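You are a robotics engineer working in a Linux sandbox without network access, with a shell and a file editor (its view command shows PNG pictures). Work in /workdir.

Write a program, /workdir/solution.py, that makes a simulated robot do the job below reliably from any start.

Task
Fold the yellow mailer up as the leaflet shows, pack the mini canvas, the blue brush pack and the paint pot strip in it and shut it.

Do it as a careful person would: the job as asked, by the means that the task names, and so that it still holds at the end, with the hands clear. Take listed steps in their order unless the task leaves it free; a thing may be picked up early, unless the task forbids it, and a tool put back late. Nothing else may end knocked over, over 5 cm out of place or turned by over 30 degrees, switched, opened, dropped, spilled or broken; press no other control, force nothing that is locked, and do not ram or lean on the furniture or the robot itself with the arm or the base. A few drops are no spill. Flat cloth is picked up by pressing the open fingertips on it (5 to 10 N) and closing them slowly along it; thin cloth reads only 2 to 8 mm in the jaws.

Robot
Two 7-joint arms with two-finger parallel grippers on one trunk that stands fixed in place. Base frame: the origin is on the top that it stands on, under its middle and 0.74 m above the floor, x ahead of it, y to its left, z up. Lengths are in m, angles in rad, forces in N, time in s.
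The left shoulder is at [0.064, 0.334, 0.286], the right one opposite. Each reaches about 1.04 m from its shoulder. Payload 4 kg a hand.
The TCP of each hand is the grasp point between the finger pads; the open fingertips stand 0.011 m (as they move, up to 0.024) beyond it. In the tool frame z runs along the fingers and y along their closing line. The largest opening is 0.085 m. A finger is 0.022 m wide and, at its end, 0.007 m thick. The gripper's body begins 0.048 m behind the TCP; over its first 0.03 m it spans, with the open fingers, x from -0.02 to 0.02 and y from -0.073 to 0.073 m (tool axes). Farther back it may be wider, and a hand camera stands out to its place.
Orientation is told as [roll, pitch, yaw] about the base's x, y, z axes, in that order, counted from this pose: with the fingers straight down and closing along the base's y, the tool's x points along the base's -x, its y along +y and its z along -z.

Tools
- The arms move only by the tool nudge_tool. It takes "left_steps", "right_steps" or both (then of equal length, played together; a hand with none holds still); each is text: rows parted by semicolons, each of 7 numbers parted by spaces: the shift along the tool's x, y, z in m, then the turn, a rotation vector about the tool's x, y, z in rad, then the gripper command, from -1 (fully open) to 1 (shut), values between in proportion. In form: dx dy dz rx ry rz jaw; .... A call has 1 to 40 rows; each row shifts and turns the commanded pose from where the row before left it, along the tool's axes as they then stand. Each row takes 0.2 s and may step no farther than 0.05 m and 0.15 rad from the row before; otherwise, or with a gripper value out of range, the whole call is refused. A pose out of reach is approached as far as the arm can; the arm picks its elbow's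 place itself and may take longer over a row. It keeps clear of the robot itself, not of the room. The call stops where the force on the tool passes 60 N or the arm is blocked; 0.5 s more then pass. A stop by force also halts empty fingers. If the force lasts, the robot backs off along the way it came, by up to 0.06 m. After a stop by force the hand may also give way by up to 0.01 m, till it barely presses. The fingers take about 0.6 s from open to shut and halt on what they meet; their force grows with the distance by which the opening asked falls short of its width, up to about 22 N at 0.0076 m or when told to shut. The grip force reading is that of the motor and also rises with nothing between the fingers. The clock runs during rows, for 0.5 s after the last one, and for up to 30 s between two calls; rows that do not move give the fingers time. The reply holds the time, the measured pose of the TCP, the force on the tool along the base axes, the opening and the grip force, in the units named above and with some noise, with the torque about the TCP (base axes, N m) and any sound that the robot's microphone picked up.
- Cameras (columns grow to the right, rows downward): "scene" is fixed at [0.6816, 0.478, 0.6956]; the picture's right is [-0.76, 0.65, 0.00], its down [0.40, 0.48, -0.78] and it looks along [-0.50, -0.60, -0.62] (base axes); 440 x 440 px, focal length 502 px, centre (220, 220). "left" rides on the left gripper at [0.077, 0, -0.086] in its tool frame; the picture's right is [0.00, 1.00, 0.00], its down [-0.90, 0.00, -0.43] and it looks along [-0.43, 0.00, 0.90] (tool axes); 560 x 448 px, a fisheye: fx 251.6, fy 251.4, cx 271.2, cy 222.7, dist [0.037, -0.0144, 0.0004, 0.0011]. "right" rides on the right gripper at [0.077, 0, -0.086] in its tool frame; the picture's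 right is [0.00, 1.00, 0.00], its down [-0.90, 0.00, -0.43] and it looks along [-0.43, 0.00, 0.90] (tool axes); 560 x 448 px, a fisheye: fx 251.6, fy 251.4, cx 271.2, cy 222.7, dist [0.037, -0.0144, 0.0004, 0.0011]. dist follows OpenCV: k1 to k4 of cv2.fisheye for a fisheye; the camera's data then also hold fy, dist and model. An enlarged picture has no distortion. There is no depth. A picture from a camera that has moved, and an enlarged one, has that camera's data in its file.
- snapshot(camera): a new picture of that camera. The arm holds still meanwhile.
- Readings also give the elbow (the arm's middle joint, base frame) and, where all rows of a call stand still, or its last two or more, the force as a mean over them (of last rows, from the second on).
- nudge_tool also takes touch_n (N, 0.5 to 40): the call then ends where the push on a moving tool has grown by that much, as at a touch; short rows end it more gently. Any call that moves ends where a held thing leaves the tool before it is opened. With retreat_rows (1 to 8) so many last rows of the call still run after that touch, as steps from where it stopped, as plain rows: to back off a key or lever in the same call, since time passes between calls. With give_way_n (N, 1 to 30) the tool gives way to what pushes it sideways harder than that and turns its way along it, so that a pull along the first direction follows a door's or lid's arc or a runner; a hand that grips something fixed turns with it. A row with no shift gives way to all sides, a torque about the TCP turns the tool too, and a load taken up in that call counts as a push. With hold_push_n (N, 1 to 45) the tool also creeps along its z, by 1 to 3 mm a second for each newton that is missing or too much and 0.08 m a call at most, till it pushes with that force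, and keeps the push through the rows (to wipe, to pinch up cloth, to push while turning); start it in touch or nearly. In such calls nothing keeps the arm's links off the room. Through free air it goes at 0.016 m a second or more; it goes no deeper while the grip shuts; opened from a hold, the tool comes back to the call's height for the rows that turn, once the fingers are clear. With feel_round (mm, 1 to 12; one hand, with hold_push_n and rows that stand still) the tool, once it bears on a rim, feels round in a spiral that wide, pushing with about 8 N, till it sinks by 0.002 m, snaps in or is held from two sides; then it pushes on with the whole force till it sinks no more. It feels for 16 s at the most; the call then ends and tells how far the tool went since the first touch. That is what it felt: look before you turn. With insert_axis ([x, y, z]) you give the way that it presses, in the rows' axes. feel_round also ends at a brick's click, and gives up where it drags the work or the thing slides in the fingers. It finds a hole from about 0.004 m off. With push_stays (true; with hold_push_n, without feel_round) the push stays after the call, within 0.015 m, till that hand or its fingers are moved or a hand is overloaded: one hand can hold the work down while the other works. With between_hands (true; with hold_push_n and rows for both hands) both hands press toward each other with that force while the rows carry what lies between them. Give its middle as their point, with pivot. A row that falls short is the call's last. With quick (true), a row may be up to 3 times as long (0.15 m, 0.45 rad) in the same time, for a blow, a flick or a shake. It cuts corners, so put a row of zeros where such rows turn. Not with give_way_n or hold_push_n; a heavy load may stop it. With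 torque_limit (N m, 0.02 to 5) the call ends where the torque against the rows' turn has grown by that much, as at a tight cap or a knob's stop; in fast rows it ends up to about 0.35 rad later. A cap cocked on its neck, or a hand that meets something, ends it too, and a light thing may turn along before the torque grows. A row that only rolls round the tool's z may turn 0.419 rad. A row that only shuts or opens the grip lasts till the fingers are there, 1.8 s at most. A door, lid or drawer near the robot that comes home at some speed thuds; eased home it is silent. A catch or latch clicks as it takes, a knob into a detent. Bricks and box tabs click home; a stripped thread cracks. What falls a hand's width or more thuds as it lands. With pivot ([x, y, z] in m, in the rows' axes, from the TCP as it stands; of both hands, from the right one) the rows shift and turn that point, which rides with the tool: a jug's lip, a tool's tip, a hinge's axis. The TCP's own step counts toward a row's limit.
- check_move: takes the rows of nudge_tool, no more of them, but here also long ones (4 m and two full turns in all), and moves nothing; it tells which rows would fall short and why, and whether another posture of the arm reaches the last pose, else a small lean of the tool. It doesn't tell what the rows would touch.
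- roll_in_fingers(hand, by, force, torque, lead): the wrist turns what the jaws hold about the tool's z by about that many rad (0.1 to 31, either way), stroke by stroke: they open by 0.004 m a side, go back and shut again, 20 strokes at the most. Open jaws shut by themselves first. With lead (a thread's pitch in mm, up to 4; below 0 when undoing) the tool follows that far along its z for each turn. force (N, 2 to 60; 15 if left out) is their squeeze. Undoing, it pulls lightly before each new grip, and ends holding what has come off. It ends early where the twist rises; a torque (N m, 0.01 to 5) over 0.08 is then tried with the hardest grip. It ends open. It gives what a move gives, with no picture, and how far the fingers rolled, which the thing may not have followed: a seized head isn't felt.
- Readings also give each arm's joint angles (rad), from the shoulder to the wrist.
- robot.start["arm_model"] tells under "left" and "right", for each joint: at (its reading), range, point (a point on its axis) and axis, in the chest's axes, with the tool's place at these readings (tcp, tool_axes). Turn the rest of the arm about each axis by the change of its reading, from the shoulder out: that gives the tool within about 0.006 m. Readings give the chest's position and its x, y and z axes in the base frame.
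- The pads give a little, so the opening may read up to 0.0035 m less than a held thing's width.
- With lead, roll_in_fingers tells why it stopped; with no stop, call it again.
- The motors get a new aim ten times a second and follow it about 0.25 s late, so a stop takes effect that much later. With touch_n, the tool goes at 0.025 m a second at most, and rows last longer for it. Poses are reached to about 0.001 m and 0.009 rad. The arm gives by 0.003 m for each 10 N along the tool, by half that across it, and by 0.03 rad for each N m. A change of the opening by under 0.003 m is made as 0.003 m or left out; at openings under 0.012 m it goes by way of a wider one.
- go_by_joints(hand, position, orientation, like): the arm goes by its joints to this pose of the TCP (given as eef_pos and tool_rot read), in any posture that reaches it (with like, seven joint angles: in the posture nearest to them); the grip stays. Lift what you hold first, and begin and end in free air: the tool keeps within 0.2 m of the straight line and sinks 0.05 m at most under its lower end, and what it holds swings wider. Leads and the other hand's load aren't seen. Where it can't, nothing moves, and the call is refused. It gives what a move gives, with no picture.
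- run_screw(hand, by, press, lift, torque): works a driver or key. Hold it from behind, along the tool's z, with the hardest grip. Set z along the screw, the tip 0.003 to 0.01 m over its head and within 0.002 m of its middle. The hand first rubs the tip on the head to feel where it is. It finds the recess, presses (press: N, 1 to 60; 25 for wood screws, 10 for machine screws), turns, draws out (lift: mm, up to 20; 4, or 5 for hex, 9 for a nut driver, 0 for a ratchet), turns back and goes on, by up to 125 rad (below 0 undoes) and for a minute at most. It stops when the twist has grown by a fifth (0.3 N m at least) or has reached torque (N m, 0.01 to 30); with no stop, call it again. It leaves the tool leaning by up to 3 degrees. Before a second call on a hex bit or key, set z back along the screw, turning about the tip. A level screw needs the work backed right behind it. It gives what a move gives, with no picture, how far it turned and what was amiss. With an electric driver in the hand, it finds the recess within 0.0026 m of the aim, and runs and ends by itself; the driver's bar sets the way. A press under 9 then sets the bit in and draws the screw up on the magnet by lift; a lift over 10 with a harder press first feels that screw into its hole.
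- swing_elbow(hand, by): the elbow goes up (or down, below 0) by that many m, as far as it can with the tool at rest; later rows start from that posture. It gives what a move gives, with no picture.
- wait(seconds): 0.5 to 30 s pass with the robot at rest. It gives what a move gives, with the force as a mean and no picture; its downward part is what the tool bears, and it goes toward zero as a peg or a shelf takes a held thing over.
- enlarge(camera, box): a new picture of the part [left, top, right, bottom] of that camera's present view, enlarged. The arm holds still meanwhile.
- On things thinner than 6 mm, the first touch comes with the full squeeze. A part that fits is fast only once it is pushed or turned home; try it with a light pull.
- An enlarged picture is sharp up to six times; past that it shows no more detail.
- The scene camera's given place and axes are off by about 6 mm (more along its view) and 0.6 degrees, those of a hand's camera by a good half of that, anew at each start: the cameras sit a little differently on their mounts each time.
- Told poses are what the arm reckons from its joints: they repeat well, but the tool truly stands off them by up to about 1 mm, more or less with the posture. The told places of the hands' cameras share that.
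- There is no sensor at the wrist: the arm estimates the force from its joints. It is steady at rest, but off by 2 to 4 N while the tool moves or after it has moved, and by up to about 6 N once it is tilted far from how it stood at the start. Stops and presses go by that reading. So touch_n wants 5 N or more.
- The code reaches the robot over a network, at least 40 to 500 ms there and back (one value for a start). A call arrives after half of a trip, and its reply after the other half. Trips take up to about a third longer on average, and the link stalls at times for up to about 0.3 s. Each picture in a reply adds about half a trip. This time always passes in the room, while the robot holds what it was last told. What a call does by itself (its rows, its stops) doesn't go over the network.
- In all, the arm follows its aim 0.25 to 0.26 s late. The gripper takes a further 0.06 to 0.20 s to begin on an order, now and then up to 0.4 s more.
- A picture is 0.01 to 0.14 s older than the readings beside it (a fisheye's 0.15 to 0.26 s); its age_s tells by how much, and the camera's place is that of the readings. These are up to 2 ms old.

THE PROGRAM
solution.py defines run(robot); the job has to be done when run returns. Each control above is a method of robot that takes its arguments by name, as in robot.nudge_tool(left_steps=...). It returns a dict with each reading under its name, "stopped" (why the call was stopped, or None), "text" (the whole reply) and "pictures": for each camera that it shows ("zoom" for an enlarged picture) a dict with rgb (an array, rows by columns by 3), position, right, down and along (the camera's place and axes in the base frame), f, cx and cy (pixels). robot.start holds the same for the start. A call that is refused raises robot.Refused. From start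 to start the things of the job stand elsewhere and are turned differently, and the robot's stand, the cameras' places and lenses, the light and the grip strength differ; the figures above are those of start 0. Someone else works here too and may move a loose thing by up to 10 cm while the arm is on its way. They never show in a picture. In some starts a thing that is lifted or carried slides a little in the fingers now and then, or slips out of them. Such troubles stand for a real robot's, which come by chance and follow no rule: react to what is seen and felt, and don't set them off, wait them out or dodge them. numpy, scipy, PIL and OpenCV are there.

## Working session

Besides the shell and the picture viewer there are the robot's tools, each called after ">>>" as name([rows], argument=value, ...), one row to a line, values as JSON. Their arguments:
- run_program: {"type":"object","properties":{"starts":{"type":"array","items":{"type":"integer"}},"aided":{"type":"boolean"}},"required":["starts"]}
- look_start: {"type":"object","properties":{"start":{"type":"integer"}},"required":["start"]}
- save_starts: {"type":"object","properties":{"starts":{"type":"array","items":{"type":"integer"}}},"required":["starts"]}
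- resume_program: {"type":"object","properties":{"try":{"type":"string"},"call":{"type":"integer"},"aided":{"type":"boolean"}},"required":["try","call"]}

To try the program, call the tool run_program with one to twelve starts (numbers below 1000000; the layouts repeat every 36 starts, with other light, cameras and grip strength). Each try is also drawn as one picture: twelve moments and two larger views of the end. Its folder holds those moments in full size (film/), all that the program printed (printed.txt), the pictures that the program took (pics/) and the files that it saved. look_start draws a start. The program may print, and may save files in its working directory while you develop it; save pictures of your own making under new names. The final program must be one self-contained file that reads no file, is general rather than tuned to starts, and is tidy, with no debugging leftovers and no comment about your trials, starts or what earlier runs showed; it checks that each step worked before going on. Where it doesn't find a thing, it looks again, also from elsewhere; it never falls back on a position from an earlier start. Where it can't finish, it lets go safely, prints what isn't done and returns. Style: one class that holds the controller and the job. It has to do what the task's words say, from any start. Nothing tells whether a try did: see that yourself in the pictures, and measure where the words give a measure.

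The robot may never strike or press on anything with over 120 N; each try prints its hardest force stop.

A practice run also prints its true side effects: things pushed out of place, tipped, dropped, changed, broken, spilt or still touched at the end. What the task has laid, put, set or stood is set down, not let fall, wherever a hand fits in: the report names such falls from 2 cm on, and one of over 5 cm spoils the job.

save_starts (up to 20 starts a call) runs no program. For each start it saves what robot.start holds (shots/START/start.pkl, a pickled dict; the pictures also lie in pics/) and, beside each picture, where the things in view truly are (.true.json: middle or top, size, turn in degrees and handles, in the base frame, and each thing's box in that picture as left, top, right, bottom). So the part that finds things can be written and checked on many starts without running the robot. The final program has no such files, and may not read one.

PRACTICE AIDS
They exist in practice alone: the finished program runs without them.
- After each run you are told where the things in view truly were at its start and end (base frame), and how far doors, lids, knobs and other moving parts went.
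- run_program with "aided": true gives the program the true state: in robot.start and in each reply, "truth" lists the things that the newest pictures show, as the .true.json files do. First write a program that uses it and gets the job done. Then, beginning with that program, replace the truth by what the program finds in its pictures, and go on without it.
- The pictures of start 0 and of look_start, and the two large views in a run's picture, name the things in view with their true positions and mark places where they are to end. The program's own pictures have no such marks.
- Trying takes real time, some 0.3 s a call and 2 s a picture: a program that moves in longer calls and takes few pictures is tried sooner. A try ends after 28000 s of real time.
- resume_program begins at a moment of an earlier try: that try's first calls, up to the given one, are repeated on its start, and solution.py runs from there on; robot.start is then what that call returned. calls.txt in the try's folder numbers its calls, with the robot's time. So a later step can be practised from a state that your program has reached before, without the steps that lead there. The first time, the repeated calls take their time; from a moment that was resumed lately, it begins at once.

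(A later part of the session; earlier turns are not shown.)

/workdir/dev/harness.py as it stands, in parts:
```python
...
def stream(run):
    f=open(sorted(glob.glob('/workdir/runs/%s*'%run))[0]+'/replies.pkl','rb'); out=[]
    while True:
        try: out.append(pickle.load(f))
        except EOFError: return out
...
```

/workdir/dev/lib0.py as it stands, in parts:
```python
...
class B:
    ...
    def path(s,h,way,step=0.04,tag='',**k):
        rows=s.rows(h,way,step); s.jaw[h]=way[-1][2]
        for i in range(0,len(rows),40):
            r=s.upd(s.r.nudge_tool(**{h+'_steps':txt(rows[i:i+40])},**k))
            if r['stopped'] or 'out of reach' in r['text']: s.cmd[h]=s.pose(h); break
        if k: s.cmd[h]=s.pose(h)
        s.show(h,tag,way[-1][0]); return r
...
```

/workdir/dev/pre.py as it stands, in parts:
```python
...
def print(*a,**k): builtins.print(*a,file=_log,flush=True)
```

```bash
cd /workdir; sed -n 860,1320p dev/job.py
```

```text
        return LID_CREASE + x * EX + 0.1247 * tilted(EZ, -EY, lid) + depth * flap, flap

    def tuck_pinch(self, side, lid, tuck, width=0.0):
        tips, flap = self.on_tuck(lid, tuck, side * 0.025, 0.035)
        return self.at(tips, -flap, side * EX, width)

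    def hold_tuck(self, side, angles=(-1, 0)):
        self.approach(HAND[side], self.tuck_pinch(side, *angles, 0.06), HIGH)
        if not self.pinch(HAND[side], self.tuck_pinch(side, *angles)):
            raise RuntimeError('the lid is not in the jaws')

    def fold_wing(self, side):
        """One finger sweeps the wing round, then the jaws squeeze it against the lid."""
        hand, out = HAND[side], side * EX

        def jaws(x, y, width):
            along = tilted(-out, -EZ, np.interp(x, [0.055, 0.095, 0.135], [25, 35, 50]))
            return self.at(x * out + (0.0665 + y + width / 2) * EY + 0.145 * EZ, along, EZ, width)

        self.approach(hand, jaws(0.135, 0.022, 0.02), 0.215)
        angles = np.arange(0, 136, 15)
        behind = np.interp(angles, [0, 90, 135], [0.008, 0.003, -0.008]) - 0.043 * np.sin(angles * DEG)
        widths = np.interp(angles, [0, 60], [0.02, 0.07])
        beside = 0.094 + 0.043 * np.cos(angles * DEG)
        self.move(hand, [jaws(*values) for values in zip(beside, behind, widths)], step=0.012)
        self.move(hand, [jaws(0.055, 0.0015 - w + gap, w)
                         for w, gap in ((0.06, 0.023), (0.045, 0.014), (0.028, 0.005), (0.018, 0), (0.011, 0))])
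        self.call('wait', seconds=3)
        self.move(hand, [jaws(0.055, -0.025, 0.04), jaws(0.055, -0.05, 0.07), jaws(0.055, -0.074, OPEN),
                         jaws(0.135, -0.074, OPEN)], step=0.02)

    def hold_rim(self):
        """Sets both fingertips on the outer edge of a side wall, clear of the lid's way."""
        self.approach('left', self.at([0.1085, -0.01, 0.083], tilted(-EZ, -EX, 30), EX, 0.06))
        self.press('left', 16)

    def crease_tuck(self):
        """Bends the lid back and the tuck flap forward at once; takes hold of the flap again if it has let go."""
        if self.aim['right'][2] > 0:
            self.hold_tuck(-1, (self.angles['lid'], self.angles['tuck']))
        path = [self.tuck_pinch(-1, *angles) for angles in np.linspace((-1, 0), (-58, 112), 11)]
        self.move('right', path[1:])
        self.call('wait', seconds=2)
        self.move('right', path[9:4:-1])
        self.grip('right', 0.04)
        self.shift('right', -0.06 * self.aim['right'][1][:, 2])
        self.expect({'lid': -29, 'tuck': 57}, 8)

    def on_corner(self, lid, tuck, gap=0.0):
        """The jaws astride the lid's front edge: one fingertip on the tuck flap, the other on the lid."""
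        width, lean = 0.055, 15
        depth = min(0.045, (width * np.cos((lid - lean) * DEG) - 0.002) / np.sin(tuck * DEG))
        point, flap = self.on_tuck(lid, tuck, -0.01, depth)
        tips = point + (HALF + gap) * np.cross(flap, EX) + width / 2 * tilted(EY, EZ, lean)
        return self.at(tips, tilted(-EZ, EY, lean), -EX, width)

    def on_lid(self, lid, reach, lean):
        """The open jaws with the rear fingertip on the lid, this far from its crease."""
        point = LID_CREASE - 0.01 * EX + reach * tilted(EZ, -EY, lid) + HALF * tilted(EY, EZ, lid)
        return self.at(point - OPEN / 2 * tilted(EY, EZ, lean), tilted(-EZ, EY, lean), -EX, OPEN)

    def tuck_in(self):
        self.approach('right', self.on_corner(-29, 57, gap=0.02), 0.30)
        knots = np.array([(-29, 57), (0, 65), (28, 78), (38, 95), (44, 109), (54, 112), (64, 111), (72, 108)])
        self.move('right', [self.on_corner(*angles) for a, b in zip(knots, knots[1:])
                            for angles in np.linspace(a, b, 6)[1:]], step=0.008)
        self.move('right', [self.on_lid(*values) for values in np.linspace((73, 0.07, 10), (76, 0.08, 0), 5)])
        self.move('right', [self.on_lid(lid, 0.09, 0) for lid in range(77, 90, 4)], step=0.008)
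        self.press('right', 6)
        self.call('wait', seconds=10)
        self.expect({'tuck': 90}, 2)

    def shut(self):
        for side in (-1, 1):
            self.withdraw(HAND[side])
            self.hold_tuck(-side)
            self.crease(HAND[side], ('wing', side), lambda: self.fold_wing(side), 85, 97)
            if side < 0:
                self.grip('left', 0.06)
        self.hold_rim()
        self.crease('right', 'tuck', self.crease_tuck, 30, 57)
        self.crease('right', 'lid', self.tuck_in, 82)
        self.both(self.withdraw)
        self.call('wait', seconds=3)
        if self.measure('lid', 90) < 82:
            raise RuntimeError('the lid has come open again')

    # ---- handling the items ----

    def obstacles(self, name):
        """Points of all that a hand must keep off, but for this item."""
        wall = grid((min(self.wall, 0.66) - 0.02, 0), (0, 0.9), 0.02)[0]
        pillars = [pillar + 0.046 * tilted(EX, EY, a)[:2] for pillar in PILLARS for a in range(0, 360, 20)]
        ground = np.vstack([self.cells[::2, ::2][self.tall[::2, ::2]], wall, *pillars])
        columns = [lifted(ground, z) for z in np.arange(0, 0.28, 0.03)]
        card = spots(self.place, self.angles, [0.3, 0.65, 1])
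        others = [placed(place, lifted(grid((0, 0), np.array(ITEMS[other][:2]) / 2, 0.0065), 0.01).reshape(-1, 3))
                  for other, place in self.items.items() if other != name]
        return cKDTree(np.vstack([*columns, card[card[:, 2] > 0.01], *others]))

    @staticmethod
    def intrusion(pose, obstacles, load=0.0):
        """How far the hand, and a load of this length, would reach into the obstacles."""
        p, axes, width = pose
        tips = [(x, y * (width / 2 + 0.004), 0.008, 0.008) for x in (-0.006, 0.006) for y in (-1, 1)]
        balls = np.vstack([HULL, *tips, *[(x * load / 2, 0, 0.008, 0.02) for x in (-1, 1) if load]])
        gaps, _ = obstacles.query(p + (balls[:, :3] * [1, 1, -1] + EZ * tip_reach(width)) @ axes.T)
        return np.maximum(0, balls[:, 3] + 0.008 - gaps).sum()

    def awkwardness(self, hand, pose, obstacles):
        """Grows as the pose nears the arm's limits, other things or the unseen room behind the robot."""
        wrist, other = pose[0] - WRIST * pose[1][:, 2], HAND[-SIDE[hand]]
        stretch = np.linalg.norm(wrist - SHOULDER[hand])
        straight = (stretch ** 2 + FOREARM ** 2 - UPPER_ARM ** 2) / (2 * FOREARM * stretch)
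        bent_back = unit(wrist - SHOULDER[hand]) @ pose[1][:, 2] - straight
        crowding = 0.2 - min(np.linalg.norm((pose[0] - point)[:2]) for point in (SHOULDER[other], self.aim[other][0]))
        _, bearing, _, yaw, *_ = self.polar(hand, pose)
        return (100 * max(0, 0.275 - stretch, stretch - 0.63, crowding) + 15 * max(0, bent_back + 0.05)
                + 200 * (self.intrusion(pose, obstacles) + max(0, -0.02 - wrist[0]))
                + 0.1 * abs(yaw) + 5 * max(0, abs(yaw) - 2.4) + max(0, abs(bearing) - 1.4))

    def carry_way(self, name, hand, pose, obstacles):
        """A low way round the obstacles to above the pose, best over the table; else a high one near the shoulder."""
        ends = raised(self.aim[hand], LOW), raised(pose, LOW)
        allowed = max(self.intrusion(end, obstacles, ITEMS[name][0]) for end in ends) + 0.001
        ways = [[ends[0]] + self.swing(hand, *ends, bulge) for bulge in (0, -0.06, 0.06, -0.12, 0.12, 0.2)]
        for way in sorted(ways, key=lambda way: max(self.edge - 0.04, *(step[0][0] for step in way))):
            if all(self.intrusion(step, obstacles, ITEMS[name][0]) < allowed for step in way):
                return way
        top = [raised(end, HIGH + 0.03) for end in ends]
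        return [top[0], *self.swing(hand, *top, -0.2), ends[1]]

    def choose(self, plans):
        """The first of these (hand, way, ...) that its arm can follow."""
        for hand, way, *rest in itertools.islice(plans, 30):
            if self.reaches(hand, way):
                return (hand, way, *rest)
        raise RuntimeError('no hand reaches there')

    def level(self, place):
        """The height at which an item lies there: in the box on those packed before it, else on the table."""
        x, y, _ = np.r_[place[:2] - self.place[:2], 0] @ turn(EZ * self.place[2])
        return self.stack if abs(x) < 0.1 and abs(y) < 0.065 else 0.0

    @staticmethod
    def grasp(name, place, way, lean, skew, base=0.0):
        """A grip across the item, the camera toward one of its ends; on the strip it takes two pots."""
        width = ITEMS[name][1]
        axes = turn(EZ * (place[2] + way + skew * DEG)) @ tool_axes(tilted(-EZ, EX, lean), EX)
        tips = placed(place, [0.0145 * (name == 'paint pot strip'), 0, base + 0.003 + FINGER * abs(np.sin(lean * DEG))])
        opening = width + (0.016 if base else 0.03) + abs(skew) * 0.0005
        return tips - tip_reach(width) * axes[:, 2], axes, min(opening, OPEN)

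    def plan_grasp(self, name):
        obstacles, candidates, base = self.obstacles(name), [], self.level(self.items[name])
        leans, skews = ((0,), (0,)) if base else ((0, -15, 15, 25, 35, 45), (0, -20, 20))
        for hand, way, lean, skew in itertools.product(SIDE, (0, np.pi), leans, skews):
            pose = self.grasp(name, self.items[name], way, lean, skew, base)
            cost = self.awkwardness(hand, pose, obstacles) + any((lean, skew)) + abs(lean) / 30 + abs(skew) / 15
            candidates.append((cost, hand, pose, (way, lean, skew)))
        return self.choose((hand, self.descent(hand, pose, HIGH), style)
                           for _, hand, pose, style in sorted(candidates, key=first))

    def look_in_box(self, name, hand):
        sure, place = self.find(name, self.snapshot(hand), self.place, 0.05, self.stack)
        if sure > 0.97 and self.level(place):
            self.items[name] = place

    def search_item(self, name):
        """Looks for an item that is not where it was: in the box, then over the table from several places."""
        self.items.pop(name, None)
        if self.stack:
            self.both(self.park)
            self.hover('right', *placed(self.place, [0, -0.04, 0])[:2])
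            self.locate()
            self.look_in_box(name, 'right')
        for stations in ([(0.2, 0.62, 0), (0.36, 0.17, 0)], [(0.35, 0.68, 60), (0.45, 0.35, -40), (0.25, 0.1, -60)]):
            if name not in self.items:
                self.both(self.park)
                self.find_item(name, self.views(stations))
        if name not in self.items:
            raise RuntimeError('the %s was not found' % name)

    def account(self, pictures):
        """Notes where the items are seen and looks for those whose place is not known."""
        for name in ITEMS:
            self.find_item(name, pictures)
            if name not in self.items:
                self.search_item(name)

    def pick(self, name):
        """Takes an item up; returns the hand, its hold on the item at the origin, and whether it leans or is askew."""
        for _ in range(10):
            if name not in self.items:
                self.search_item(name)
            self.both(self.park)
            hand, way, style = self.plan_grasp(name)
            before = self.items.pop(name)
            base = self.level(before)
            self.travel(hand, raised(way[-1], 0.15 if base else 0.12), HIGH)
            picture = self.snapshot(hand)
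            sure, place, base = max(((*self.find(name, picture, before, 0.12, height), height)
                                     for height in ([base] if base else [0, 2 * HALF])), key=first)
            if sure < 0.93:
                continue
            place[2] = before[2] + wrap(2 * (place[2] - before[2])) / 2
            self.items[name] = place
            if np.linalg.norm((place - before) * [1, 1, 0.1]) > 0.025:
                continue
            pose = self.grasp(name, place, *style, base)
            self.move(hand, [raised(pose, 0.12), raised(pose, pose[0][2] + 0.022)])
            if not self.move(hand, [pose], step=0.005, touch_n=10):
                self.grip(hand, 0)
                if self.holds(hand, name):
                    self.shift(hand, EZ * 0.02, step=0.01)
                if self.holds(hand, name):
                    del self.items[name]
                    hold = moved((pose[0] - EZ * base, pose[1], 0), place + [0, 0, style[2] * DEG], np.zeros(3))
                    return hand, hold, any(style[1:])
                self.grip(hand, pose[2])
        raise RuntimeError('the %s could not be picked up' % name)

    def holds(self, hand, name):
        return -0.006 < self.pose(hand)[2] - ITEMS[name][1] < 0.012

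    def set_down(self, hand, name, pose, gap):
        self.move(hand, [raised(pose, pose[0][2] + 0.03), raised(pose, pose[0][2] + 0.012)], step=0.03)
        self.shift(hand, -EZ * 0.018, step=0.004, touch_n=6)
        held = self.holds(hand, name)
        self.grip(hand, ITEMS[name][1] + gap)
        self.rise(hand, 0.15)
        return held

    def plan_spot(self, name, hand, hold):
        """A bare spot outside the working zone from which the item can be taken by an upright hand."""
        obstacles, candidates = self.obstacles(name), []
        others = self.footprint([self.corners(*item) for item in self.items.items()], 0.03)
        room = cv2.distanceTransform(np.uint8(self.free & ~self.zone & ~others), cv2.DIST_L2, 5) * CELL
        spine = [[x * (ITEMS[name][0] - ITEMS[name][1]) / 2, 0, 0] for x in (-1, 0, 1)]
        for centre in self.cells[::4, ::4][room[::4, ::4] > ITEMS[name][1] / 2 + 0.015]:
            for yaw in np.arange(0, 360, 45) * DEG:
                place = np.r_[centre, yaw]
                spare = sample(room, self.pixels(placed(place, spine))[None]).min() - ITEMS[name][1] / 2
                if spare > 0.015 and centre[0] > 0.12:
                    distance = np.linalg.norm(centre - self.aim[hand][0][:2])
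                    candidates.append((2 * distance + 3 * (distance < 0.06) + 30 * max(0, 0.04 - spare), place))
        rated, plans = [], []
        for cost, place in sorted(candidates, key=first)[:1500]:
            later = min(self.awkwardness(taker, self.grasp(name, place, way, 0, 0), obstacles)
                        for taker in SIDE for way in (0, np.pi))
            rated.append((cost + later + self.awkwardness(hand, moved(hold, np.zeros(3), place), obstacles), place))
        for cost, place in sorted(rated, key=first)[:60]:
            pose = moved(hold, np.zeros(3), place)
            way = self.carry_way(name, hand, pose, obstacles)
            plans.append((cost + 6 * way[0][0][2], hand, way + [pose, raised(pose, HIGH)], place))
        return self.choose(plan[1:] for plan in sorted(plans, key=first))

    def put_aside(self, name, hand, hold):
        _, way, place = self.plan_spot(name, hand, hold)
        self.move(hand, way[:-2])
        if self.holds(hand, name) and self.set_down(hand, name, way[-2], 0.025):
            self.items[name] = place

    def put_in(self, name, hand, hold):
        """Carries the item round the lid into the box; tells whether it was set down there and lies well."""
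        def in_box():
            yaw = self.place[2] + np.arctan2(camera[1], camera[0]) - np.arctan2(hold[1][1, 0], hold[1][0, 0])
            middle = np.r_[placed(self.place, [0, -0.002, 0])[:2], yaw]
            return moved((hold[0] + EZ * self.stack, *hold[1:]), np.zeros(3), middle)

        self.locate()
        frame, inside = turn(EZ * self.place[2]), self.level(self.aim[hand][0])
        end = np.sign(self.aim[hand][1][:, 0] @ frame[:, 0]) if inside else -SIDE[hand]
        camera = -EY if name == 'mini canvas' else end * EX
        if not inside:
            x, y, _ = (self.aim[hand][0] - in_box()[0]) @ frame
            via = [np.copysign(0.27, x), -0.01, 0] if y > -0.1 else [np.clip(x, -0.2, 0.2), -0.17, 0]
            via = (np.r_[placed(self.place, via)[:2], LOW], *in_box()[1:])
            self.move(hand, self.carry_way(name, hand, via, self.obstacles(name)))
            self.locate()
            if not self.holds(hand, name):
                return False
            self.move(hand, [raised(via, 0.115), raised(in_box(), 0.115)])
        gentle = self.holds(hand, name) and self.set_down(hand, name, in_box(), 0.008)
        self.rise(hand, 0.15)
        self.look_in_box(name, hand)
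        if name not in self.items:
            self.retrieve()
        return gentle and self.packed(name)

    def retrieve(self):
        """Feels over each side wall for an item that has come to lean on it, and lays that on the table."""
        for side, hand in HAND.items():
            self.both(self.withdraw)
            self.approach(hand, (*self.at([side * 0.1, -0.008, 0.081], -EZ, -side * EX)[:2], 0.07), 0.22)
            self.grip(hand, 0)
            if self.pose(hand)[2] > 0.01:
                self.move(hand, [self.at([side * x, -0.008, 0.17], -EZ, -side * EX) for x in (0.1, 0.25)], step=0.03)
                self.shift(hand, -EZ * 0.165, step=0.005, touch_n=8)
            self.grip(hand, 0.07)

    def packed(self, name):
        """Whether the item was seen to lie square in the middle of the box, where the lid's flaps pass it."""
        if name not in self.items:
            return False
        x, y, yaw = (self.items[name] - self.place) @ turn(EZ * self.place[2])
        skew = wrap(2 * yaw + np.pi * (name == 'mini canvas')) / 2
        return abs(x) < 0.007 and abs(y + 0.002) < 0.008 and abs(skew) < 10 * DEG

    def pack(self):
        self.bring(self.dock)
        self.zone = self.footprint(rims(self.place, self.angles), 0.12)
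        self.stack = 2 * HALF
        for name, size in ITEMS.items():
            for _ in range(8):
                hand, hold, awry = self.pick(name)
                if awry:
                    self.put_aside(name, hand, hold)
                elif self.put_in(name, hand, hold):
                    break
            else:
                raise RuntimeError('the %s could not be packed' % name)
            del self.items[name]
            self.stack += size[2]

    # ---- bringing the flat mailer to the working place ----

    def drag(self, goal):
        """Presses on the flat card and drags it, stroke by stroke; it follows by a good half of each."""
        for _ in range(10):
            way = goal[:2] - self.place[:2]
            if np.linalg.norm(way) < 0.012:
                return
            stroke = np.r_[way * min(1.7, 0.12 / np.linalg.norm(way)), 0]
            points = placed(self.place, [[0, y, 0.008] for y in np.arange(-0.08, 0.2, 0.02)]) - 0.2 * stroke
            tips = points[np.argmin(abs(points[:, 0] + stroke[0] / 2 - 0.25))]
            hand = 'left' if tips[1] + stroke[1] / 2 < 0 else 'right'
            self.park(HAND[-SIDE[hand]])
            self.approach(hand, (tips + EZ * tip_reach(0), tool_axes(-EZ, EX), 0.0))
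            self.press(hand, 10)
            self.shift(hand, stroke, step=0.015, hold_push_n=10)
            self.place = self.place + 0.55 * stroke
            self.rise(hand, 0.20)
            self.locate()
        raise RuntimeError('the flat mailer could not be dragged to its place')

    def plan_sites(self):
        """Where the walls and ears are folded, the back wall is raised, the last side is rolled and the box is packed.

        The first three are one place unless a tall thing on the left leaves the leaning hand too little room. Then the
        first stays in that arm's reach and the second keeps the rising lid off the right shoulder.
        """
        x, y = self.stands.T
        room = y[(abs(x - 0.4) < 0.1) & (y > 0)].min(initial=1)
        ahead = min(0.38, self.edge - 0.02, self.wall - 0.27)
        self.sites = np.array([[ahead, np.clip(room - 0.435, -0.275, -0.14), np.pi / 2],
                               [ahead, np.clip(room - 0.435, -0.195, -0.14), np.pi / 2],
                               [ahead - 0.03, np.clip(room - 0.56, -0.36, -0.14), np.pi / 2]])
        self.dock = np.array([min(0.30, self.edge - 0.07), -0.24, np.pi / 2])

    def handle(self):
        """Whether the lid points away (1) or not (-1), the side of the back ear to turn the mailer by, and the hand."""
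        lid = 1 if np.sin(self.place[2]) < 0 else -1
        side = 1 if lid > 0 or np.cos(self.place[2]) > 0 else -1
        return lid, side, HAND[-lid * side]

    def plan_route(self):
        """The places that the flat mailer goes through, the last being where it is folded, its lid toward the robot.

        If it has to turn far, it turns about its middle, giving way to what stands round it and to the arm's limits.
        """
        site = self.sites[0]
        if abs(wrap(self.place[2] - site[2])) < 40 * DEG:
            return [self.place, np.r_[site[:2], self.place[2]], site]
        lid, side, hand = self.handle()
        pillars = np.linalg.norm(self.cells[:, :, None] - PILLARS, axis=-1).min(-1) < 0.046
        room = cv2.distanceTransform(np.uint8(~self.tall & ~pillars), cv2.DIST_L2, 5) * CELL
        route, wrist = [self.place], [side * 0.24, 0.095 + 0.1 * lid, 0]
        aim = last = np.array([min(0.33, self.edge - 0.09), site[1] + 0.08])
        middles = grid(aim, 0.101, CELL).reshape(-1, 2)
        for yaw in np.linspace(wrap(self.place[2]), site[2], 31):
            places = middles + placed([0, 0, yaw], [0, -0.097, 0])[:2]
            rim = np.vstack(rims([0, 0, yaw], self.angles))[::3, :2]
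            gap = sample(room, self.pixels((places[:, None] + rim).reshape(-1, 2)).reshape(len(places), -1, 2)).min(1)
            stretch = np.linalg.norm(places + (placed([0, 0, yaw], wrist) - SHOULDER[hand])[:2], axis=1)
            best = np.argmin(np.linalg.norm(middles - aim, axis=1) + 40 * np.sum((middles - last) ** 2, 1)
                             + 6 * np.maximum(0, 0.02 - gap) + 5 * np.maximum(0, 0.275 - stretch))
            route.append(np.r_[places[best], yaw])
            last, wrist = middles[best], [side * 0.1, 0.1, 0]
        return route + [site]

    def clear(self, whole):
        """Moves the items off the flat mailer's route, or off its first leg; returns the route."""
        def swept(route):
            places = np.vstack([np.linspace(a, b, 8) for a, b in zip(route, route[1:])])
            return [rim for place in places for rim in rims(place, self.angles)]

        for _ in range(10):
            self.both(self.withdraw)
            self.account(self.locate()[:2])
            route = self.plan_route()
            hands = [placed(site, lifted(RECTANGLE * [0.31, 0.04], 0)) for site in self.sites[:2]]
            self.zone = self.footprint(swept(route + list(self.sites)) + hands, 0.02)
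            needed = self.zone if whole else self.footprint(swept(route[:2]), 0.02)
            names = [name for name in ITEMS if (self.footprint([self.corners(name, self.items[name])]) & needed).any()]
            if not names:
                return route
            self.put_aside(names[0], *self.pick(names[0])[:2])
        raise RuntimeError('the working place could not be cleared')

    def turn_round(self, route):
        """Folds a back ear up and turns the flat mailer by it."""
        lid, side, hand = self.handle()
        other = HAND[-SIDE[hand]]
        self.withdraw(hand)
        self.hold_floor(other, -side * 0.035, 0.038, lid * EY)
        self.crease(hand, ('back ear', side), lambda: self.fold_back_ear(side, hand, -18 * lid), 75)
        self.park(other)
        self.slide(hand, [side * 0.0998, 0.10, 0.03], lid * EY, route[-1], route[2:-1])

    # ---- the job ----

    def fold(self):
        self.survey()
        self.plan_sites()
        for whole in (False, True):
            route = self.clear(whole)
            self.drag(route[1])
        if len(route) > 3:
            self.turn_round(route)
        self.fold_tray()

    def let_go(self):
        """Sets down what a hand still carries, opens both hands and takes them up."""
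        for hand in SIDE:
            with contextlib.suppress(RuntimeError, self.robot.Refused):
                self.resync(hand)
                if self.aim[hand][2] == 0 and self.pose(hand)[2] > 0.02:
                    self.shift(hand, -EZ * self.aim[hand][0][2], step=0.01, touch_n=6)
                self.grip(hand, min(self.pose(hand)[2] + 0.02, OPEN))
                self.rise(hand, HIGH)

    def work(self):
        steps = {'folding the mailer': self.fold, 'packing the three things': self.pack, 'shutting it': self.shut}
        for k, step in enumerate(steps.values()):
            try:
                step()
            except (RuntimeError, ValueError, self.robot.Refused) as trouble:
                self.let_go()
                print('Not done: %s (%s).' % (', '.join(list(steps)[k:]), trouble))
                return


def run(robot):
    Packer(robot).work()
```

```bash
cd /workdir; cat dev/harness.py; cat dev/f.sh; . dev/f.sh; f 069_start220 372 435 230
```

```text
import sys, pickle, os, re, time, traceback
sys.path.insert(0,'/workdir/dev')
if os.environ.get('JOB'): sys.path.insert(0,'/workdir/dev/'+os.environ['JOB'])
import numpy as np
from job import *
import job
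np.set_printoptions(precision=4,suppress=True,linewidth=200)
NAME={'front':'front wall','back':'back wall','lid':'lid','tuck':'tuck flap'}
for sd,w in ((1,'right'),(-1,'left')):
    NAME.update({('front ear',sd):w+' front ear',('back ear',sd):w+' back ear',('outer',sd):w+' outer wall',('top',sd):w+' wall top',('inner',sd):w+' inner wall',('wing',sd):w+' lid wing'})
KEEP=('aim','clicks','mounts','place','angles','slack','items','free','tall','zone','edge','stack','sites','dock','wall','stands')
def short(n): return ''.join(w[0] for w in NAME[n].split())
import cv2, glob
def pack_reply(r):
    r=dict(r)
    if 'pictures' in r: r['pictures']={k:dict(p,rgb=cv2.imencode('.png',np.asarray(p['rgb'],np.uint8))[1]) for k,p in r['pictures'].items()}
    return r
def unpack_reply(r):
    r=dict(r)
    if 'pictures' in r: r['pictures']={k:dict(p,rgb=cv2.imdecode(p['rgb'],1)) for k,p in r['pictures'].items()}
    return r
def stream(run):
    f=open(sorted(glob.glob('/workdir/runs/%s*'%run))[0]+'/replies.pkl','rb'); out=[]
    while True:
        try: out.append(pickle.load(f))
        except EOFError: return out
class Ended(BaseException): pass
class Tape:
    """Records replies; replays the first n of an earlier run."""
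    def __init__(s,robot,run=None,n=0):
        s.robot=robot; s.rec=stream(run) if run else None; s.n=n; s.i=0
        s.Refused=robot.Refused if robot else KeyError
        s.start=unpack_reply(s.rec[0][1]) if run else robot.start
        s.f=open('replies.pkl','wb') if robot else None
        s.put('start',pack_reply(s.start))
    def put(s,*x):
        if s.f: pickle.dump(x,s.f); s.f.flush()
    def __getattr__(s,name):
        def f(**k):
            if s.i<s.n:
                if s.i+1>=len(s.rec): raise Ended()
                s.i+=1; nm,r=s.rec[s.i][:2]
                if nm!=name: raise Ended('replay differs at %d: %s, was %s'%(s.i,name,nm))
                s.put(*s.rec[s.i]); return unpack_reply(r)
            if not s.robot: raise Ended()
            r=getattr(s.robot,name)(**k); s.i+=1; s.put(name,pack_reply(r),k); return r
        return f
class Dev(Packer):
    cheat=False
    def __init__(s,robot,run=None,n=0):
        robot=Tape(robot,run,n)
        s.T={}; s.seen={}; s.f=open('log.txt','w'); s.n=0; s.t0=time.time(); s.rec=[]; s.states={}
        job.print=lambda *a: s.log('PRINT',*a)
        super().__init__(robot); s.take(robot.start)
    def log(s,*a): print(*a,file=s.f,flush=True)
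    def take(s,r):
        if 'truth' in r:
            s.seen={t['name'].replace('yellow mailer ',''):t for t in r['truth']}; s.T.update(s.seen)
    def where(s,k=2):
        fr=sys._getframe(2); names=[]
        while fr and fr.f_code.co_name!='run':
            if fr.f_code.co_name not in ('move','shift','call','<lambda>','<listcomp>','<genexpr>','locate','snapshot','travel','work','go','crease'): names.append(fr.f_code.co_name)
            fr=fr.f_back
        return '<'.join(names[:k])
    def call(s,name,**k):
        q0={h:s.state[h+'_joint angles'] for h in SIDE}
        r=super().call(name,**k); s.take(r); s.n+=1
        o='%d %.0f %s'%(s.n,s.state['t'],s.where()); A=turn(EZ*s.place[2])
        for h in ('left','right'):
            if h+'_steps' in k and name=='nudge_tool':
                p,R,w=s.pose(h); a=sys._getframe(1).f_locals.get('part',[s.aim[h]])[-1]
                tip=A.T@(p+R[:,2]*tip_reach(w)-[*s.place[:2],0])
                o+=' %s tip%s e%s F%s w%.1f'%(h[0].upper(),np.round(tip*1000).astype(int),np.round(A.T@(p-a[0])*1000).astype(int),np.round(A.T@r[h+'_contact_force']).astype(int),w*1000)
        if name!='nudge_tool': o+=' '+name
        if name in ('swing_elbow','go_by_joints'): o+=' %s %s -> %s'%(k['hand'],np.round(q0[k['hand']],1),np.round(r[k['hand']+'_joint angles'],1))
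        if r.get('stopped'): o+=' STOP '+r['stopped'][:110]
        ex=[l[:200] for l in r['text'].split('\n') if not l.startswith(('t:','left_','right_','left joints','right joints','chest','stop')) and l.strip()]
        if ex and name not in('snapshot','enlarge'): o+=' '+str(ex)
        An={''.join(w[0] for w in n.split()):round(t['now']) for n,t in s.seen.items() if 'now' in t}
        old=getattr(s,'A',{}); ch={n:v for n,v in An.items() if abs(v-old.get(n,0))>=2}; s.A={**old,**ch}
        if ch: o+=' '+' '.join('%s=%d'%kv for kv in ch.items())
        m=s.seen.get('yellow mailer'); mm=m and (round(m['centre'][0]*1000),round(m['centre'][1]*1000),round(m['yaw']),m['tilt'])
        if mm and mm!=getattr(s,'mm',None): o+=' box%s'%(mm,); s.mm=mm
        for n in ITEMS:
            t=s.seen.get(n); v=t and np.array([*(np.array(t['centre'])*1000),t['yaw'],t['tilt']]).round().astype(int)
            if t and (not hasattr(s,n) or abs(v-getattr(s,n)).max()>2): o+=' %s%s'%(n.split()[1],v); setattr(s,n,v)
        s.log(re.sub(' +',' ',o).replace('[ ','['))
        return r
    def truth(s):
        m=s.T.get('yellow mailer')
        if not m: return None,{}
        pl=np.r_[m['centre'][:2],m['yaw']*DEG]
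        f=s.seen.get('front wall') or s.seen.get('back wall')
        return pl,{n:s.T[t]['now'] for n,t in NAME.items() if t in s.T}
    def fit(s,pictures,cameras=()):
        before=dict(place=s.place,angles=dict(s.angles),slack=dict(s.slack),mounts=dict(s.mounts))
        k=super().fit(pictures,cameras); pl,an=s.truth()
        if pl is not None:
            e=(s.place-pl); e=np.r_[e[:2]@turn(EZ*pl[2])[:2,:2]*1000,wrap(e[2])/DEG]
            s.log('FIT',s.where(3),k,np.round(e,1),' '.join('%s %d/%d'%(short(n),round(s.angles[n]),round(an[n])) for n in an if abs(an[n]-s.angles[n])>3))
            if s.cheat: s.place=pl; s.angles={**s.angles,**{n:v for n,v in an.items() if n in s.slack}}
        else: s.log('FIT',s.where(3),k,np.round(s.place*[1000,1000,1/DEG],1),' '.join('%s %d'%(short(n),round(s.angles[n])) for n in s.slack if s.slack[n]>1))
        return k
    def measure(s,name,expected):
        s.costs=[]; a=super().measure(name,expected); s.log('MEASURE',name,round(a),'true',s.T.get(NAME[name],{}).get('now'),[int(c-min(s.costs)) for c in s.costs]); return a
    def mismatch(s,*a):
        c=super().mismatch(*a); s.costs.append(c); return c
    def find(s,name,picture,centre,half,base=0.0):
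        l,p=super().find(name,picture,centre,half,base); t=s.T.get(name)
        if l>0.8: s.log('FIND',name,'%.2f'%l,np.round(p*[1000,1000,1/DEG]),t and np.round(np.r_[(p[:2]-t['centre'][:2])*1000,(p[2]/DEG-t['yaw']+90)%180-90]))
        return l,p
    def choose(s,c):
        r=super().choose(c); s.log('CHOSE',r[0],np.round(r[1][-1][0],3),r[2:],'n',len(r[1]),'top %.2f'%max(p[0][2] for p in r[1])); return r
    def let_go(s):
        s.log('FAILED',traceback.format_exc()[-700:]); super().let_go()
    def go(s,f=None):
        try: (f or s.work)(); s.log('DONE')
        except (Exception,Ended) as e: s.log('FAILED',traceback.format_exc()[-900:])
        s.log('real',round(time.time()-s.t0))
    def load(s,run,n):
        d=pickle.load(open('/workdir/dev/states/%s_%d.pkl'%(run,n),'rb'))
        for a in KEEP: setattr(s,a,d.get(a,getattr(s,a)))
        s.robot.start=dict(s.robot.start,pictures=d['pictures']); s.n=n; s.T=d['T']
        s.take(s.state)
        if s.dock is None and s.edge: s.plan_sites()
    def angs(s,*names):
        s.log('   ANG',' '.join('%s=%.1f'%(short(n),s.T[NAME[n]]['now']) for n in names if NAME[n] in s.T))
f(){ grep -v -e "snapshot$" -e "enlarge$" /workdir/runs/$1/log.txt | awk -v a=$2 -v b=$3 '/^[0-9]/{n=$1} n>=a && n<=b' | cut -c1-${4:-170}; }
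373 730 approach<slide R tip[0 -66 40] e[0 -1 0] F[-1 -1 2] w40.5
374 731 pinch<slide R tip[0 -65 40] e[0 -1 0] F[0 -1 1] w2.7 box(351, -155, 90, 0)
375 733 slide<bring R tip[-84 -16 39] e[0 -1 -1] F[1 -1 2] w2.7 box(302, -240, 90, 0)
376 734 slide<bring R tip[1 -65 41] e[1 -1 0] F[1 -2 1] w39.9 box(302, -239, 90, 0)
377 736 rise<slide R tip[0 -65 177] e[0 0 0] F[-1 0 0] w39.9
FIT slide<bring<pack 283 [-0.2  0.4 -0.1] 
381 741 hover<park L tip[759 -45 311] e[0 2 2] F[-1 -2 0] w85.0
382 744 unwind<hover go_by_joints left [-0. 0.1 0.6 1.7 -0.1 1.3 0.7] -> [-0.7 0.1 -0.2 1.7 0. 1.3 0.6]
383 745 rise<hover R tip[0 -63 297] e[0 0 0] F[1 -1 1] w39.9
384 750 hover<park R tip[-281 -49 310] e[-1 0 2] F[0 -2 1] w85.0
385 750 reaches<choose check_move ['every row is in reach']
CHOSE right [ 0.536 -0.388  0.023] ((0, 0, 0),) n 28 top 0.32
386 757 pick<pack R tip[-149 -236 108] e[-1 -1 -1] F[1 -1 1] w85.0
FIND mini canvas 1.28 [ 536. -388.  224.] [-2. -1.  0.]
388 759 pick<pack R tip[-153 -240 40] e[-5 -4 6] F[-3 0 16] w85.0
389 760 pick<pack R tip[-154 -240 39] e[-5 -4 27] F[0 2 4] w85.0 STOP stopped in row 3 (right hand): the force on the tool changed by as much as was asked; the commanded pose now l
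390 762 rise<hover R tip[-155 -241 309] e[-1 -1 0] F[1 -1 1] w85.0
391 768 hover<park R tip[-280 -50 309] e[1 -1 0] F[1 -2 0] w85.0
392 768 reaches<choose check_move ['every row is in reach']
CHOSE right [ 0.536 -0.388  0.023] ((0, 0, 0),) n 28 top 0.32
393 775 pick<pack R tip[-149 -235 108] e[-1 0 -1] F[0 -1 2] w85.0
FIND mini canvas 1.28 [ 536. -388.  224.] [-2. -1.  0.]
395 777 pick<pack R tip[-149 -234 34] e[-1 1 0] F[1 -2 1] w85.0
396 779 pick<pack R tip[-150 -234 11] e[-1 1 -1] F[-1 0 1] w85.0
397 780 grip<pick R tip[-150 -235 4] e[-1 0 1] F[-1 -1 4] w54.0
398 781 pick<pack R tip[-149 -231 14] e[-1 3 -9] F[0 -5 -16] w54.0 canvas[535 -387 17 -136 6]
FIT put_in<pack 224 [ 1.1  0.9 -0.1] 
402 788 put_in<pack R tip[-151 -169 49] e[-1 1 0] F[0 -2 1] w54.0 canvas[468 -389 50 0 23]
FIT put_in<pack 290 [ 0.6  0.7 -0.1] 
406 790 put_in<pack R tip[-1 0 93] e[0 2 -1] F[1 -2 1] w54.0 fw=91 bw=90 box(200, -194, 86, 0) canvas[299 -239 95 0 23]
407 792 set_down<put_in R tip[-1 -1 21] e[-1 1 3] F[-2 -3 12] w54.0 lwt=90 box(196, -193, 85, 0) canvas[300 -240 22 0 21]
408 793 set_down<put_in R tip[-1 -1 19] e[-1 0 19] F[0 0 0] w54.0 STOP stopped in row 2 (right hand): the force on the tool changed by as much as was asked; the commanded pose now l box(195, -194, 85, 0) canvas[300 -240 21 0 18]
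409 794 grip<set_down R tip[-1 -1 21] e[0 0 0] F[0 -1 0] w62.7 canvas[304 -240 8 -1 0]
410 795 rise<set_down R tip[0 0 132] e[0 1 1] F[0 -1 0] w62.7
412 797 rise<hover R tip[0 0 301] e[0 0 -1] F[0 -1 -1] w62.7
413 800 hover<withdraw R tip[-300 -80 309] e[0 -1 1] F[0 -1 1] w85.0
414 805 hover<withdraw L tip[302 -78 309] e[1 0 0] F[1 -1 -1] w85.0
415 808 unwind<hover go_by_joints left [0.3 0.3 -0.6 1.5 0.2 1.4 -0.9] -> [0.7 0.3 -0. 1.5 0. 1.4 -0.7]
416 813 approach<retrieve L tip[100 -9 203] e[0 -1 0] F[1 -1 0] w70.5
FIT approach<retrieve<put_in 361 [1.7 0.2 0.6] 
420 816 approach<retrieve L tip[100 -7 88] e[0 1 -1] F[1 -2 2] w70.5
421 818 grip<retrieve L tip[100 -7 81] e[0 1 0] F[0 -2 0] w0.0
422 819 grip<retrieve L tip[100 -8 89] e[0 0 0] F[0 -2 0] w70.5
423 821 rise<hover L tip[100 -8 303] e[0 0 -1] F[1 -2 0] w70.5
424 825 hover<withdraw L tip[313 -162 308] e[0 0 -1] F[-1 -1 0] w85.0
425 826 hover<withdraw R tip[-285 -207 309] e[0 1 0] F[-1 -1 0] w85.0
426 831 approach<retrieve R tip[-99 -10 203] e[1 -2 0] F[0 -1 2] w70.5
427 832 raise_elbow<approach swing_elbow right [-0.3 -0.3 -0.3 2.4 -0.1 1.1 1.5] -> [-0.3 -0.3 -0.3 2.4 -0.1 1.1 1.5] ['right hand out of reach, approached as far as the arm can: row 1']
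FIT approach<retrieve<put_in 195 [ 0.3 -0.5  0.4] 
431 835 approach<retrieve R tip[-100 -8 150] e[0 0 61] F[0 0 1] w70.5 ['right hand out of reach, approached as far as the arm can: row 3 (row 3: joint 4 at its end (1 is at the shoulder); short by 0.032 m and 0.0 rad)']
FAILED job.py", line 1154, in retrieve
    self.approach(hand, (*self.at([side * 0.1, -0.008, 0.081], -EZ, -side * EX)[:2], 0.07), 0.22)
    ~~~~~~~~~~~~~^^^^^^^^^^^^^^^^^^^^^^^^^^^^^^^^^^^^^^^^^^^^^^^^^^^^^^^^^^^^^^^^^^^^^^^^^^^^^^^^
  File "/workdir/dev/job.py", line 467, in approach
    self.travel(hand, moved(pose, before, self.place), over)
    ~~~~~~~~~~~^^^^^^^^^^^^^^^^^^^^^^^^^^^^^^^^^^^^^^^^^^^^^
  File "/workdir/dev/job.py", line 403, in travel
    self.move(hand, self.descent(hand, pose, over))
    ~~~~~~~~~^^^^^^^^^^^^^^^^^^^^^^^^^^^^^^^^^^^^^^
  File "/workdir/dev/job.py", line 335, in move
    raise RuntimeError('the %s hand fell short' % hand)
RuntimeError: the right hand fell short

432 836 grip<let_go L tip[314 -160 308] e[0 0 0] F[0 -1 0] w85.0
433 837 grip<let_go R tip[-100 -8 155] e[0 0 0] F[0 0 1] w85.0
434 839 rise<let_go R tip[-99 -9 310] e[1 0 1] F[0 -1 1] w85.0
PRINT Not done: packing the three things, shutting it (the right hand fell short).
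DONE
real 1217
```

```bash
cd /workdir; ls runs/069_start220 runs/069_start220/film; cat dev/pic.py; grep -n -E "^(38[5-9]|39[0-9]) " runs/069_start220/calls.txt | cut -c1-200; python - <<'E'
import sys; sys.path.insert(0,'dev')
from harness import *
r=stream('069_start220')
for n in (386,388,389,393,395,396,397,398): 
    print(n, r[n][1]['text'][:900].replace('\n',' | ')); print()
E
```

```text
runs/069_start220:
calls.txt
film
film.png
log.txt
pics
printed.txt
replies.pkl
solution.py

runs/069_start220/film:
00_0s.png
01_31s.png
02_62s.png
03_104s.png
04_141s.png
05_194s.png
06_258s.png
07_324s.png
08_411s.png
09_519s.png
10_682s.png
11_839s.png
import sys; sys.path.insert(0,'/workdir/dev')
from harness import *
from PIL import Image
st=stream(sys.argv[1]); ims=[]
for n in sys.argv[2:]:
    r=unpack_reply(st[int(n)][1]); ims+=[p['rgb'] for p in r['pictures'].values()]
H=max(i.shape[0] for i in ims)
Image.fromarray(np.hstack([np.pad(i,((0,H-i.shape[0]),(0,0),(0,0))) for i in ims])).save('/tmp/m.png')
385:385 749.9 s check_move
386:386 756.9 s nudge_tool
387:387 757.0 s snapshot
388:388 759.2 s nudge_tool
389:389 760.4 s nudge_tool
390:390 762.2 s nudge_tool
391:391 767.6 s nudge_tool
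392:392 767.8 s check_move
393:393 774.7 s nudge_tool
394:394 774.8 s snapshot
395:395 777.0 s nudge_tool
396:396 778.6 s nudge_tool
397:397 780.3 s nudge_tool
398:398 781.4 s nudge_tool
399:399 781.5 s snapshot
386 t: 756.9 | left_eef_pos: [0.3484, 0.5196, 0.3216] | left_tool_rot: [-0.002, 0.002, -3.138] | left_contact_force: [2.2, -0.7, -0.3] | left_wrist_torque: [-0.01, 0.44, 0.11] | left_gripper_width: 0.0852 | left_grip_force: 0.1 | left_joint angles: [-0.723, 0.098, -0.154, 1.71, 0.016, 1.332, 0.564] | left_elbow: [0.0871, 0.361, 0.7051] | right_eef_pos: [0.5377, -0.3888, 0.1187] | right_tool_rot: [-0.005, 0.004, 0.763] | right_contact_force: [1.2, 1.0, 0.9] | right_wrist_torque: [-0.29, 0.08, 0.13] | right_gripper_width: 0.0852 | right_grip_force: 0.0 | right_joint angles: [0.068, 0.616, 0.291, 1.672, -0.208, 0.881, -2.073] | right_elbow: [0.3039, -0.3189, 0.628] | right joints allow a turn about the tool's z of: [1.745, -6.283] | chest position: [0.0, -0.0001, 0.286] | chest axes: [[1.0, 0.0, 0.0], [0.0, 1.0, 0.0], [0.0, 0.0, 1.0]]

388 t: 759.2 | left_eef_pos: [0.3484, 0.5197, 0.3216] | left_tool_rot: [0.0, 0.002, -3.138] | left_contact_force: [2.2, -0.6, -0.3] | left_wrist_torque: [-0.05, 0.42, 0.11] | left_gripper_width: 0.0852 | left_grip_force: 0.0 | left_joint angles: [-0.723, 0.098, -0.154, 1.71, 0.016, 1.332, 0.564] | left_elbow: [0.0871, 0.361, 0.7051] | right_eef_pos: [0.5407, -0.3926, 0.0516] | right_tool_rot: [-0.03, -0.003, 0.756] | right_contact_force: [-0.2, -2.9, 15.9] | right_wrist_torque: [-0.49, -0.52, -0.05] | right_gripper_width: 0.0864 | right_grip_force: 3.7 | right_joint angles: [0.054, 0.724, 0.271, 1.742, -0.258, 0.684, -2.039] | right_elbow: [0.3399, -0.3208, 0.6] | right joints allow a turn about the tool's z of: [1.745, -6.283] | chest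 position: [-0.0001, -0.0001, 0.286] | chest axes: [[1.0, 0.0, 0.0003], [0.0, 1.0, -0.0002], [-0.0003, 0.0002, 1.0]]

389 t: 760.4 | left_eef_pos: [0.3484, 0.5196, 0.3216] | left_tool_rot: [-0.002, 0.002, -3.138] | left_contact_force: [2.2, -0.6, -0.4] | left_wrist_torque: [-0.05, 0.43, 0.14] | left_gripper_width: 0.0852 | left_grip_force: 0.1 | left_joint angles: [-0.723, 0.098, -0.154, 1.71, 0.016, 1.332, 0.564] | left_elbow: [0.0871, 0.361, 0.7051] | right_eef_pos: [0.5406, -0.3934, 0.0506] | right_tool_rot: [-0.05, -0.009, 0.754] | right_contact_force: [-2.0, 0.4, 3.6] | right_wrist_torque: [-0.22, -0.02, -0.16] | right_gripper_width: 0.0855 | right_grip_force: 0.1 | right_joint angles: [0.065, 0.717, 0.279, 1.763, -0.26, 0.651, -2.04] | right_elbow: [0.338, -0.3169, 0.602] | right joints allow a turn about the tool's z of: [1.745, -6.283] | chest position: [0.0, -0.0001, 0.286] | chest axes: [[1.0, 0.0, 0.0], [0.0, 1.0, 0.0], [0.0, 0.0, 1.0]] | stopped in row 3 (right hand): the force on the tool changed by as much as was asked; the commande

393 t: 774.7 | left_eef_pos: [0.3484, 0.5196, 0.3216] | left_tool_rot: [-0.002, 0.002, -3.138] | left_contact_force: [1.9, -0.6, -0.2] | left_wrist_torque: [0.0, 0.31, 0.09] | left_gripper_width: 0.0852 | left_grip_force: 0.1 | left_joint angles: [-0.723, 0.098, -0.154, 1.71, 0.016, 1.332, 0.564] | left_elbow: [0.0871, 0.361, 0.7051] | right_eef_pos: [0.536, -0.3888, 0.1191] | right_tool_rot: [0.0, 0.002, 0.772] | right_contact_force: [1.5, 0.2, 1.9] | right_wrist_torque: [-0.2, 0.16, -0.04] | right_gripper_width: 0.0852 | right_grip_force: 0.0 | right_joint angles: [0.087, 0.616, 0.326, 1.676, -0.239, 0.89, -2.037] | right_elbow: [0.3051, -0.3142, 0.628] | right joints allow a turn about the tool's z of: [1.745, -6.283] | chest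 position: [0.0, -0.0001, 0.286] | chest axes: [[1.0, 0.0, 0.0], [0.0, 1.0, 0.0], [0.0, 0.0, 1.0]]

395 t: 777.0 | left_eef_pos: [0.3484, 0.5196, 0.3216] | left_tool_rot: [-0.002, 0.002, -3.138] | left_contact_force: [1.9, -0.5, -0.2] | left_wrist_torque: [0.0, 0.32, 0.11] | left_gripper_width: 0.0852 | left_grip_force: 0.0 | left_joint angles: [-0.723, 0.098, -0.154, 1.71, 0.016, 1.332, 0.564] | left_elbow: [0.0871, 0.361, 0.7051] | right_eef_pos: [0.5356, -0.389, 0.0452] | right_tool_rot: [0.0, 0.001, 0.77] | right_contact_force: [1.6, 0.6, 1.3] | right_wrist_torque: [-0.34, 0.2, 0.02] | right_gripper_width: 0.0852 | right_grip_force: 0.2 | right_joint angles: [0.061, 0.742, 0.29, 1.735, -0.298, 0.709, -1.988] | right_elbow: [0.3451, -0.318, 0.5951] | right joints allow a turn about the tool's z of: [1.745, -6.283] | chest position: [0.0, -0.0001, 0.286] | chest axes: [[1.0, 0.0, 0.0], [0.0, 1.0, 0.0], [0.0, 0.0, 1.0]]

396 t: 778.6 | left_eef_pos: [0.3485, 0.5196, 0.3216] | left_tool_rot: [-0.002, 0.002, -3.138] | left_contact_force: [1.9, -0.6, -0.1] | left_wrist_torque: [0.01, 0.31, 0.1] | left_gripper_width: 0.0852 | left_grip_force: 0.0 | left_joint angles: [-0.723, 0.098, -0.154, 1.71, 0.016, 1.332, 0.564] | left_elbow: [0.0871, 0.361, 0.7051] | right_eef_pos: [0.5353, -0.3892, 0.0224] | right_tool_rot: [-0.002, 0.001, 0.77] | right_contact_force: [0.4, -0.9, 1.3] | right_wrist_torque: [-0.02, 0.09, 0.04] | right_gripper_width: 0.0852 | right_grip_force: 0.0 | right_joint angles: [0.04, 0.782, 0.257, 1.747, -0.297, 0.651, -1.99] | right_elbow: [0.358, -0.3239, 0.5831] | right joints allow a turn about the tool's z of: [1.745, -6.283] | chest position: [0.0, -0.0001, 0.286] | chest axes: [[1.0, 0.0, 0.0], [0.0, 1.0, 0.0], [0.0, 0.0, 1.0]]

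397 t: 780.3 | left_eef_pos: [0.3484, 0.5197, 0.3216] | left_tool_rot: [-0.002, 0.002, -3.138] | left_contact_force: [1.8, -0.6, -0.2] | left_mean force: [1.86, -0.59, -0.11] | left_wrist_torque: [0.02, 0.28, 0.1] | left_gripper_width: 0.0852 | left_grip_force: 0.1 | left_joint angles: [-0.723, 0.098, -0.152, 1.71, 0.016, 1.332, 0.564] | left_elbow: [0.0871, 0.361, 0.7051] | right_eef_pos: [0.5366, -0.3895, 0.0248] | right_tool_rot: [-0.007, 0.002, 0.764] | right_contact_force: [1.0, -1.5, 4.5] | right_mean force: [0.08, -1.17, 4.02] | right_wrist_torque: [-0.03, -0.12, -0.06] | right_gripper_width: 0.054 | right_grip_force: 38.6 | right_joint angles: [0.047, 0.778, 0.264, 1.745, -0.297, 0.653, -1.997] | right_elbow: [0.3569, -0.3221, 0.5841] | right joints allow a turn about the tool's z of: [1.745, -6.283] | chest position: [0.0, -0.0001, 0.286] | chest axes: [[1.0, 0.0, 0.0001], [0.0, 1.0, 0.0], [-0.0001, 0.0, 1.0]]

398 t: 781.4 | left_eef_pos: [0.3485, 0.5196, 0.3216] | left_tool_rot: [-0.002, 0.002, -3.138] | left_contact_force: [2.0, -0.5, -0.1] | left_wrist_torque: [0.01, 0.32, 0.1] | left_gripper_width: 0.0852 | left_grip_force: 0.0 | left_joint angles: [-0.723, 0.098, -0.154, 1.71, 0.016, 1.332, 0.564] | left_elbow: [0.0871, 0.361, 0.7051] | right_eef_pos: [0.5332, -0.3885, 0.0344] | right_tool_rot: [0.019, 0.03, 0.765] | right_contact_force: [4.7, -0.5, -15.5] | right_wrist_torque: [-0.25, 0.86, -0.25] | right_gripper_width: 0.054 | right_grip_force: 39.2 | right_joint angles: [0.063, 0.773, 0.284, 1.712, -0.281, 0.73, -2.016] | right_elbow: [0.3548, -0.3169, 0.5851] | right joints allow a turn about the tool's z of: [1.745, -6.283] | chest position: [0.0001, -0.0001, 0.286] | chest axes: [[1.0, 0.0, -0.0003], [0.0, 1.0, 0.0002], [0.0003, -0.0002, 1.0]]
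```

```bash
cd /workdir; python dev/pic.py 069_start220 387 394 399 400 401
```

```text
(no output)
```

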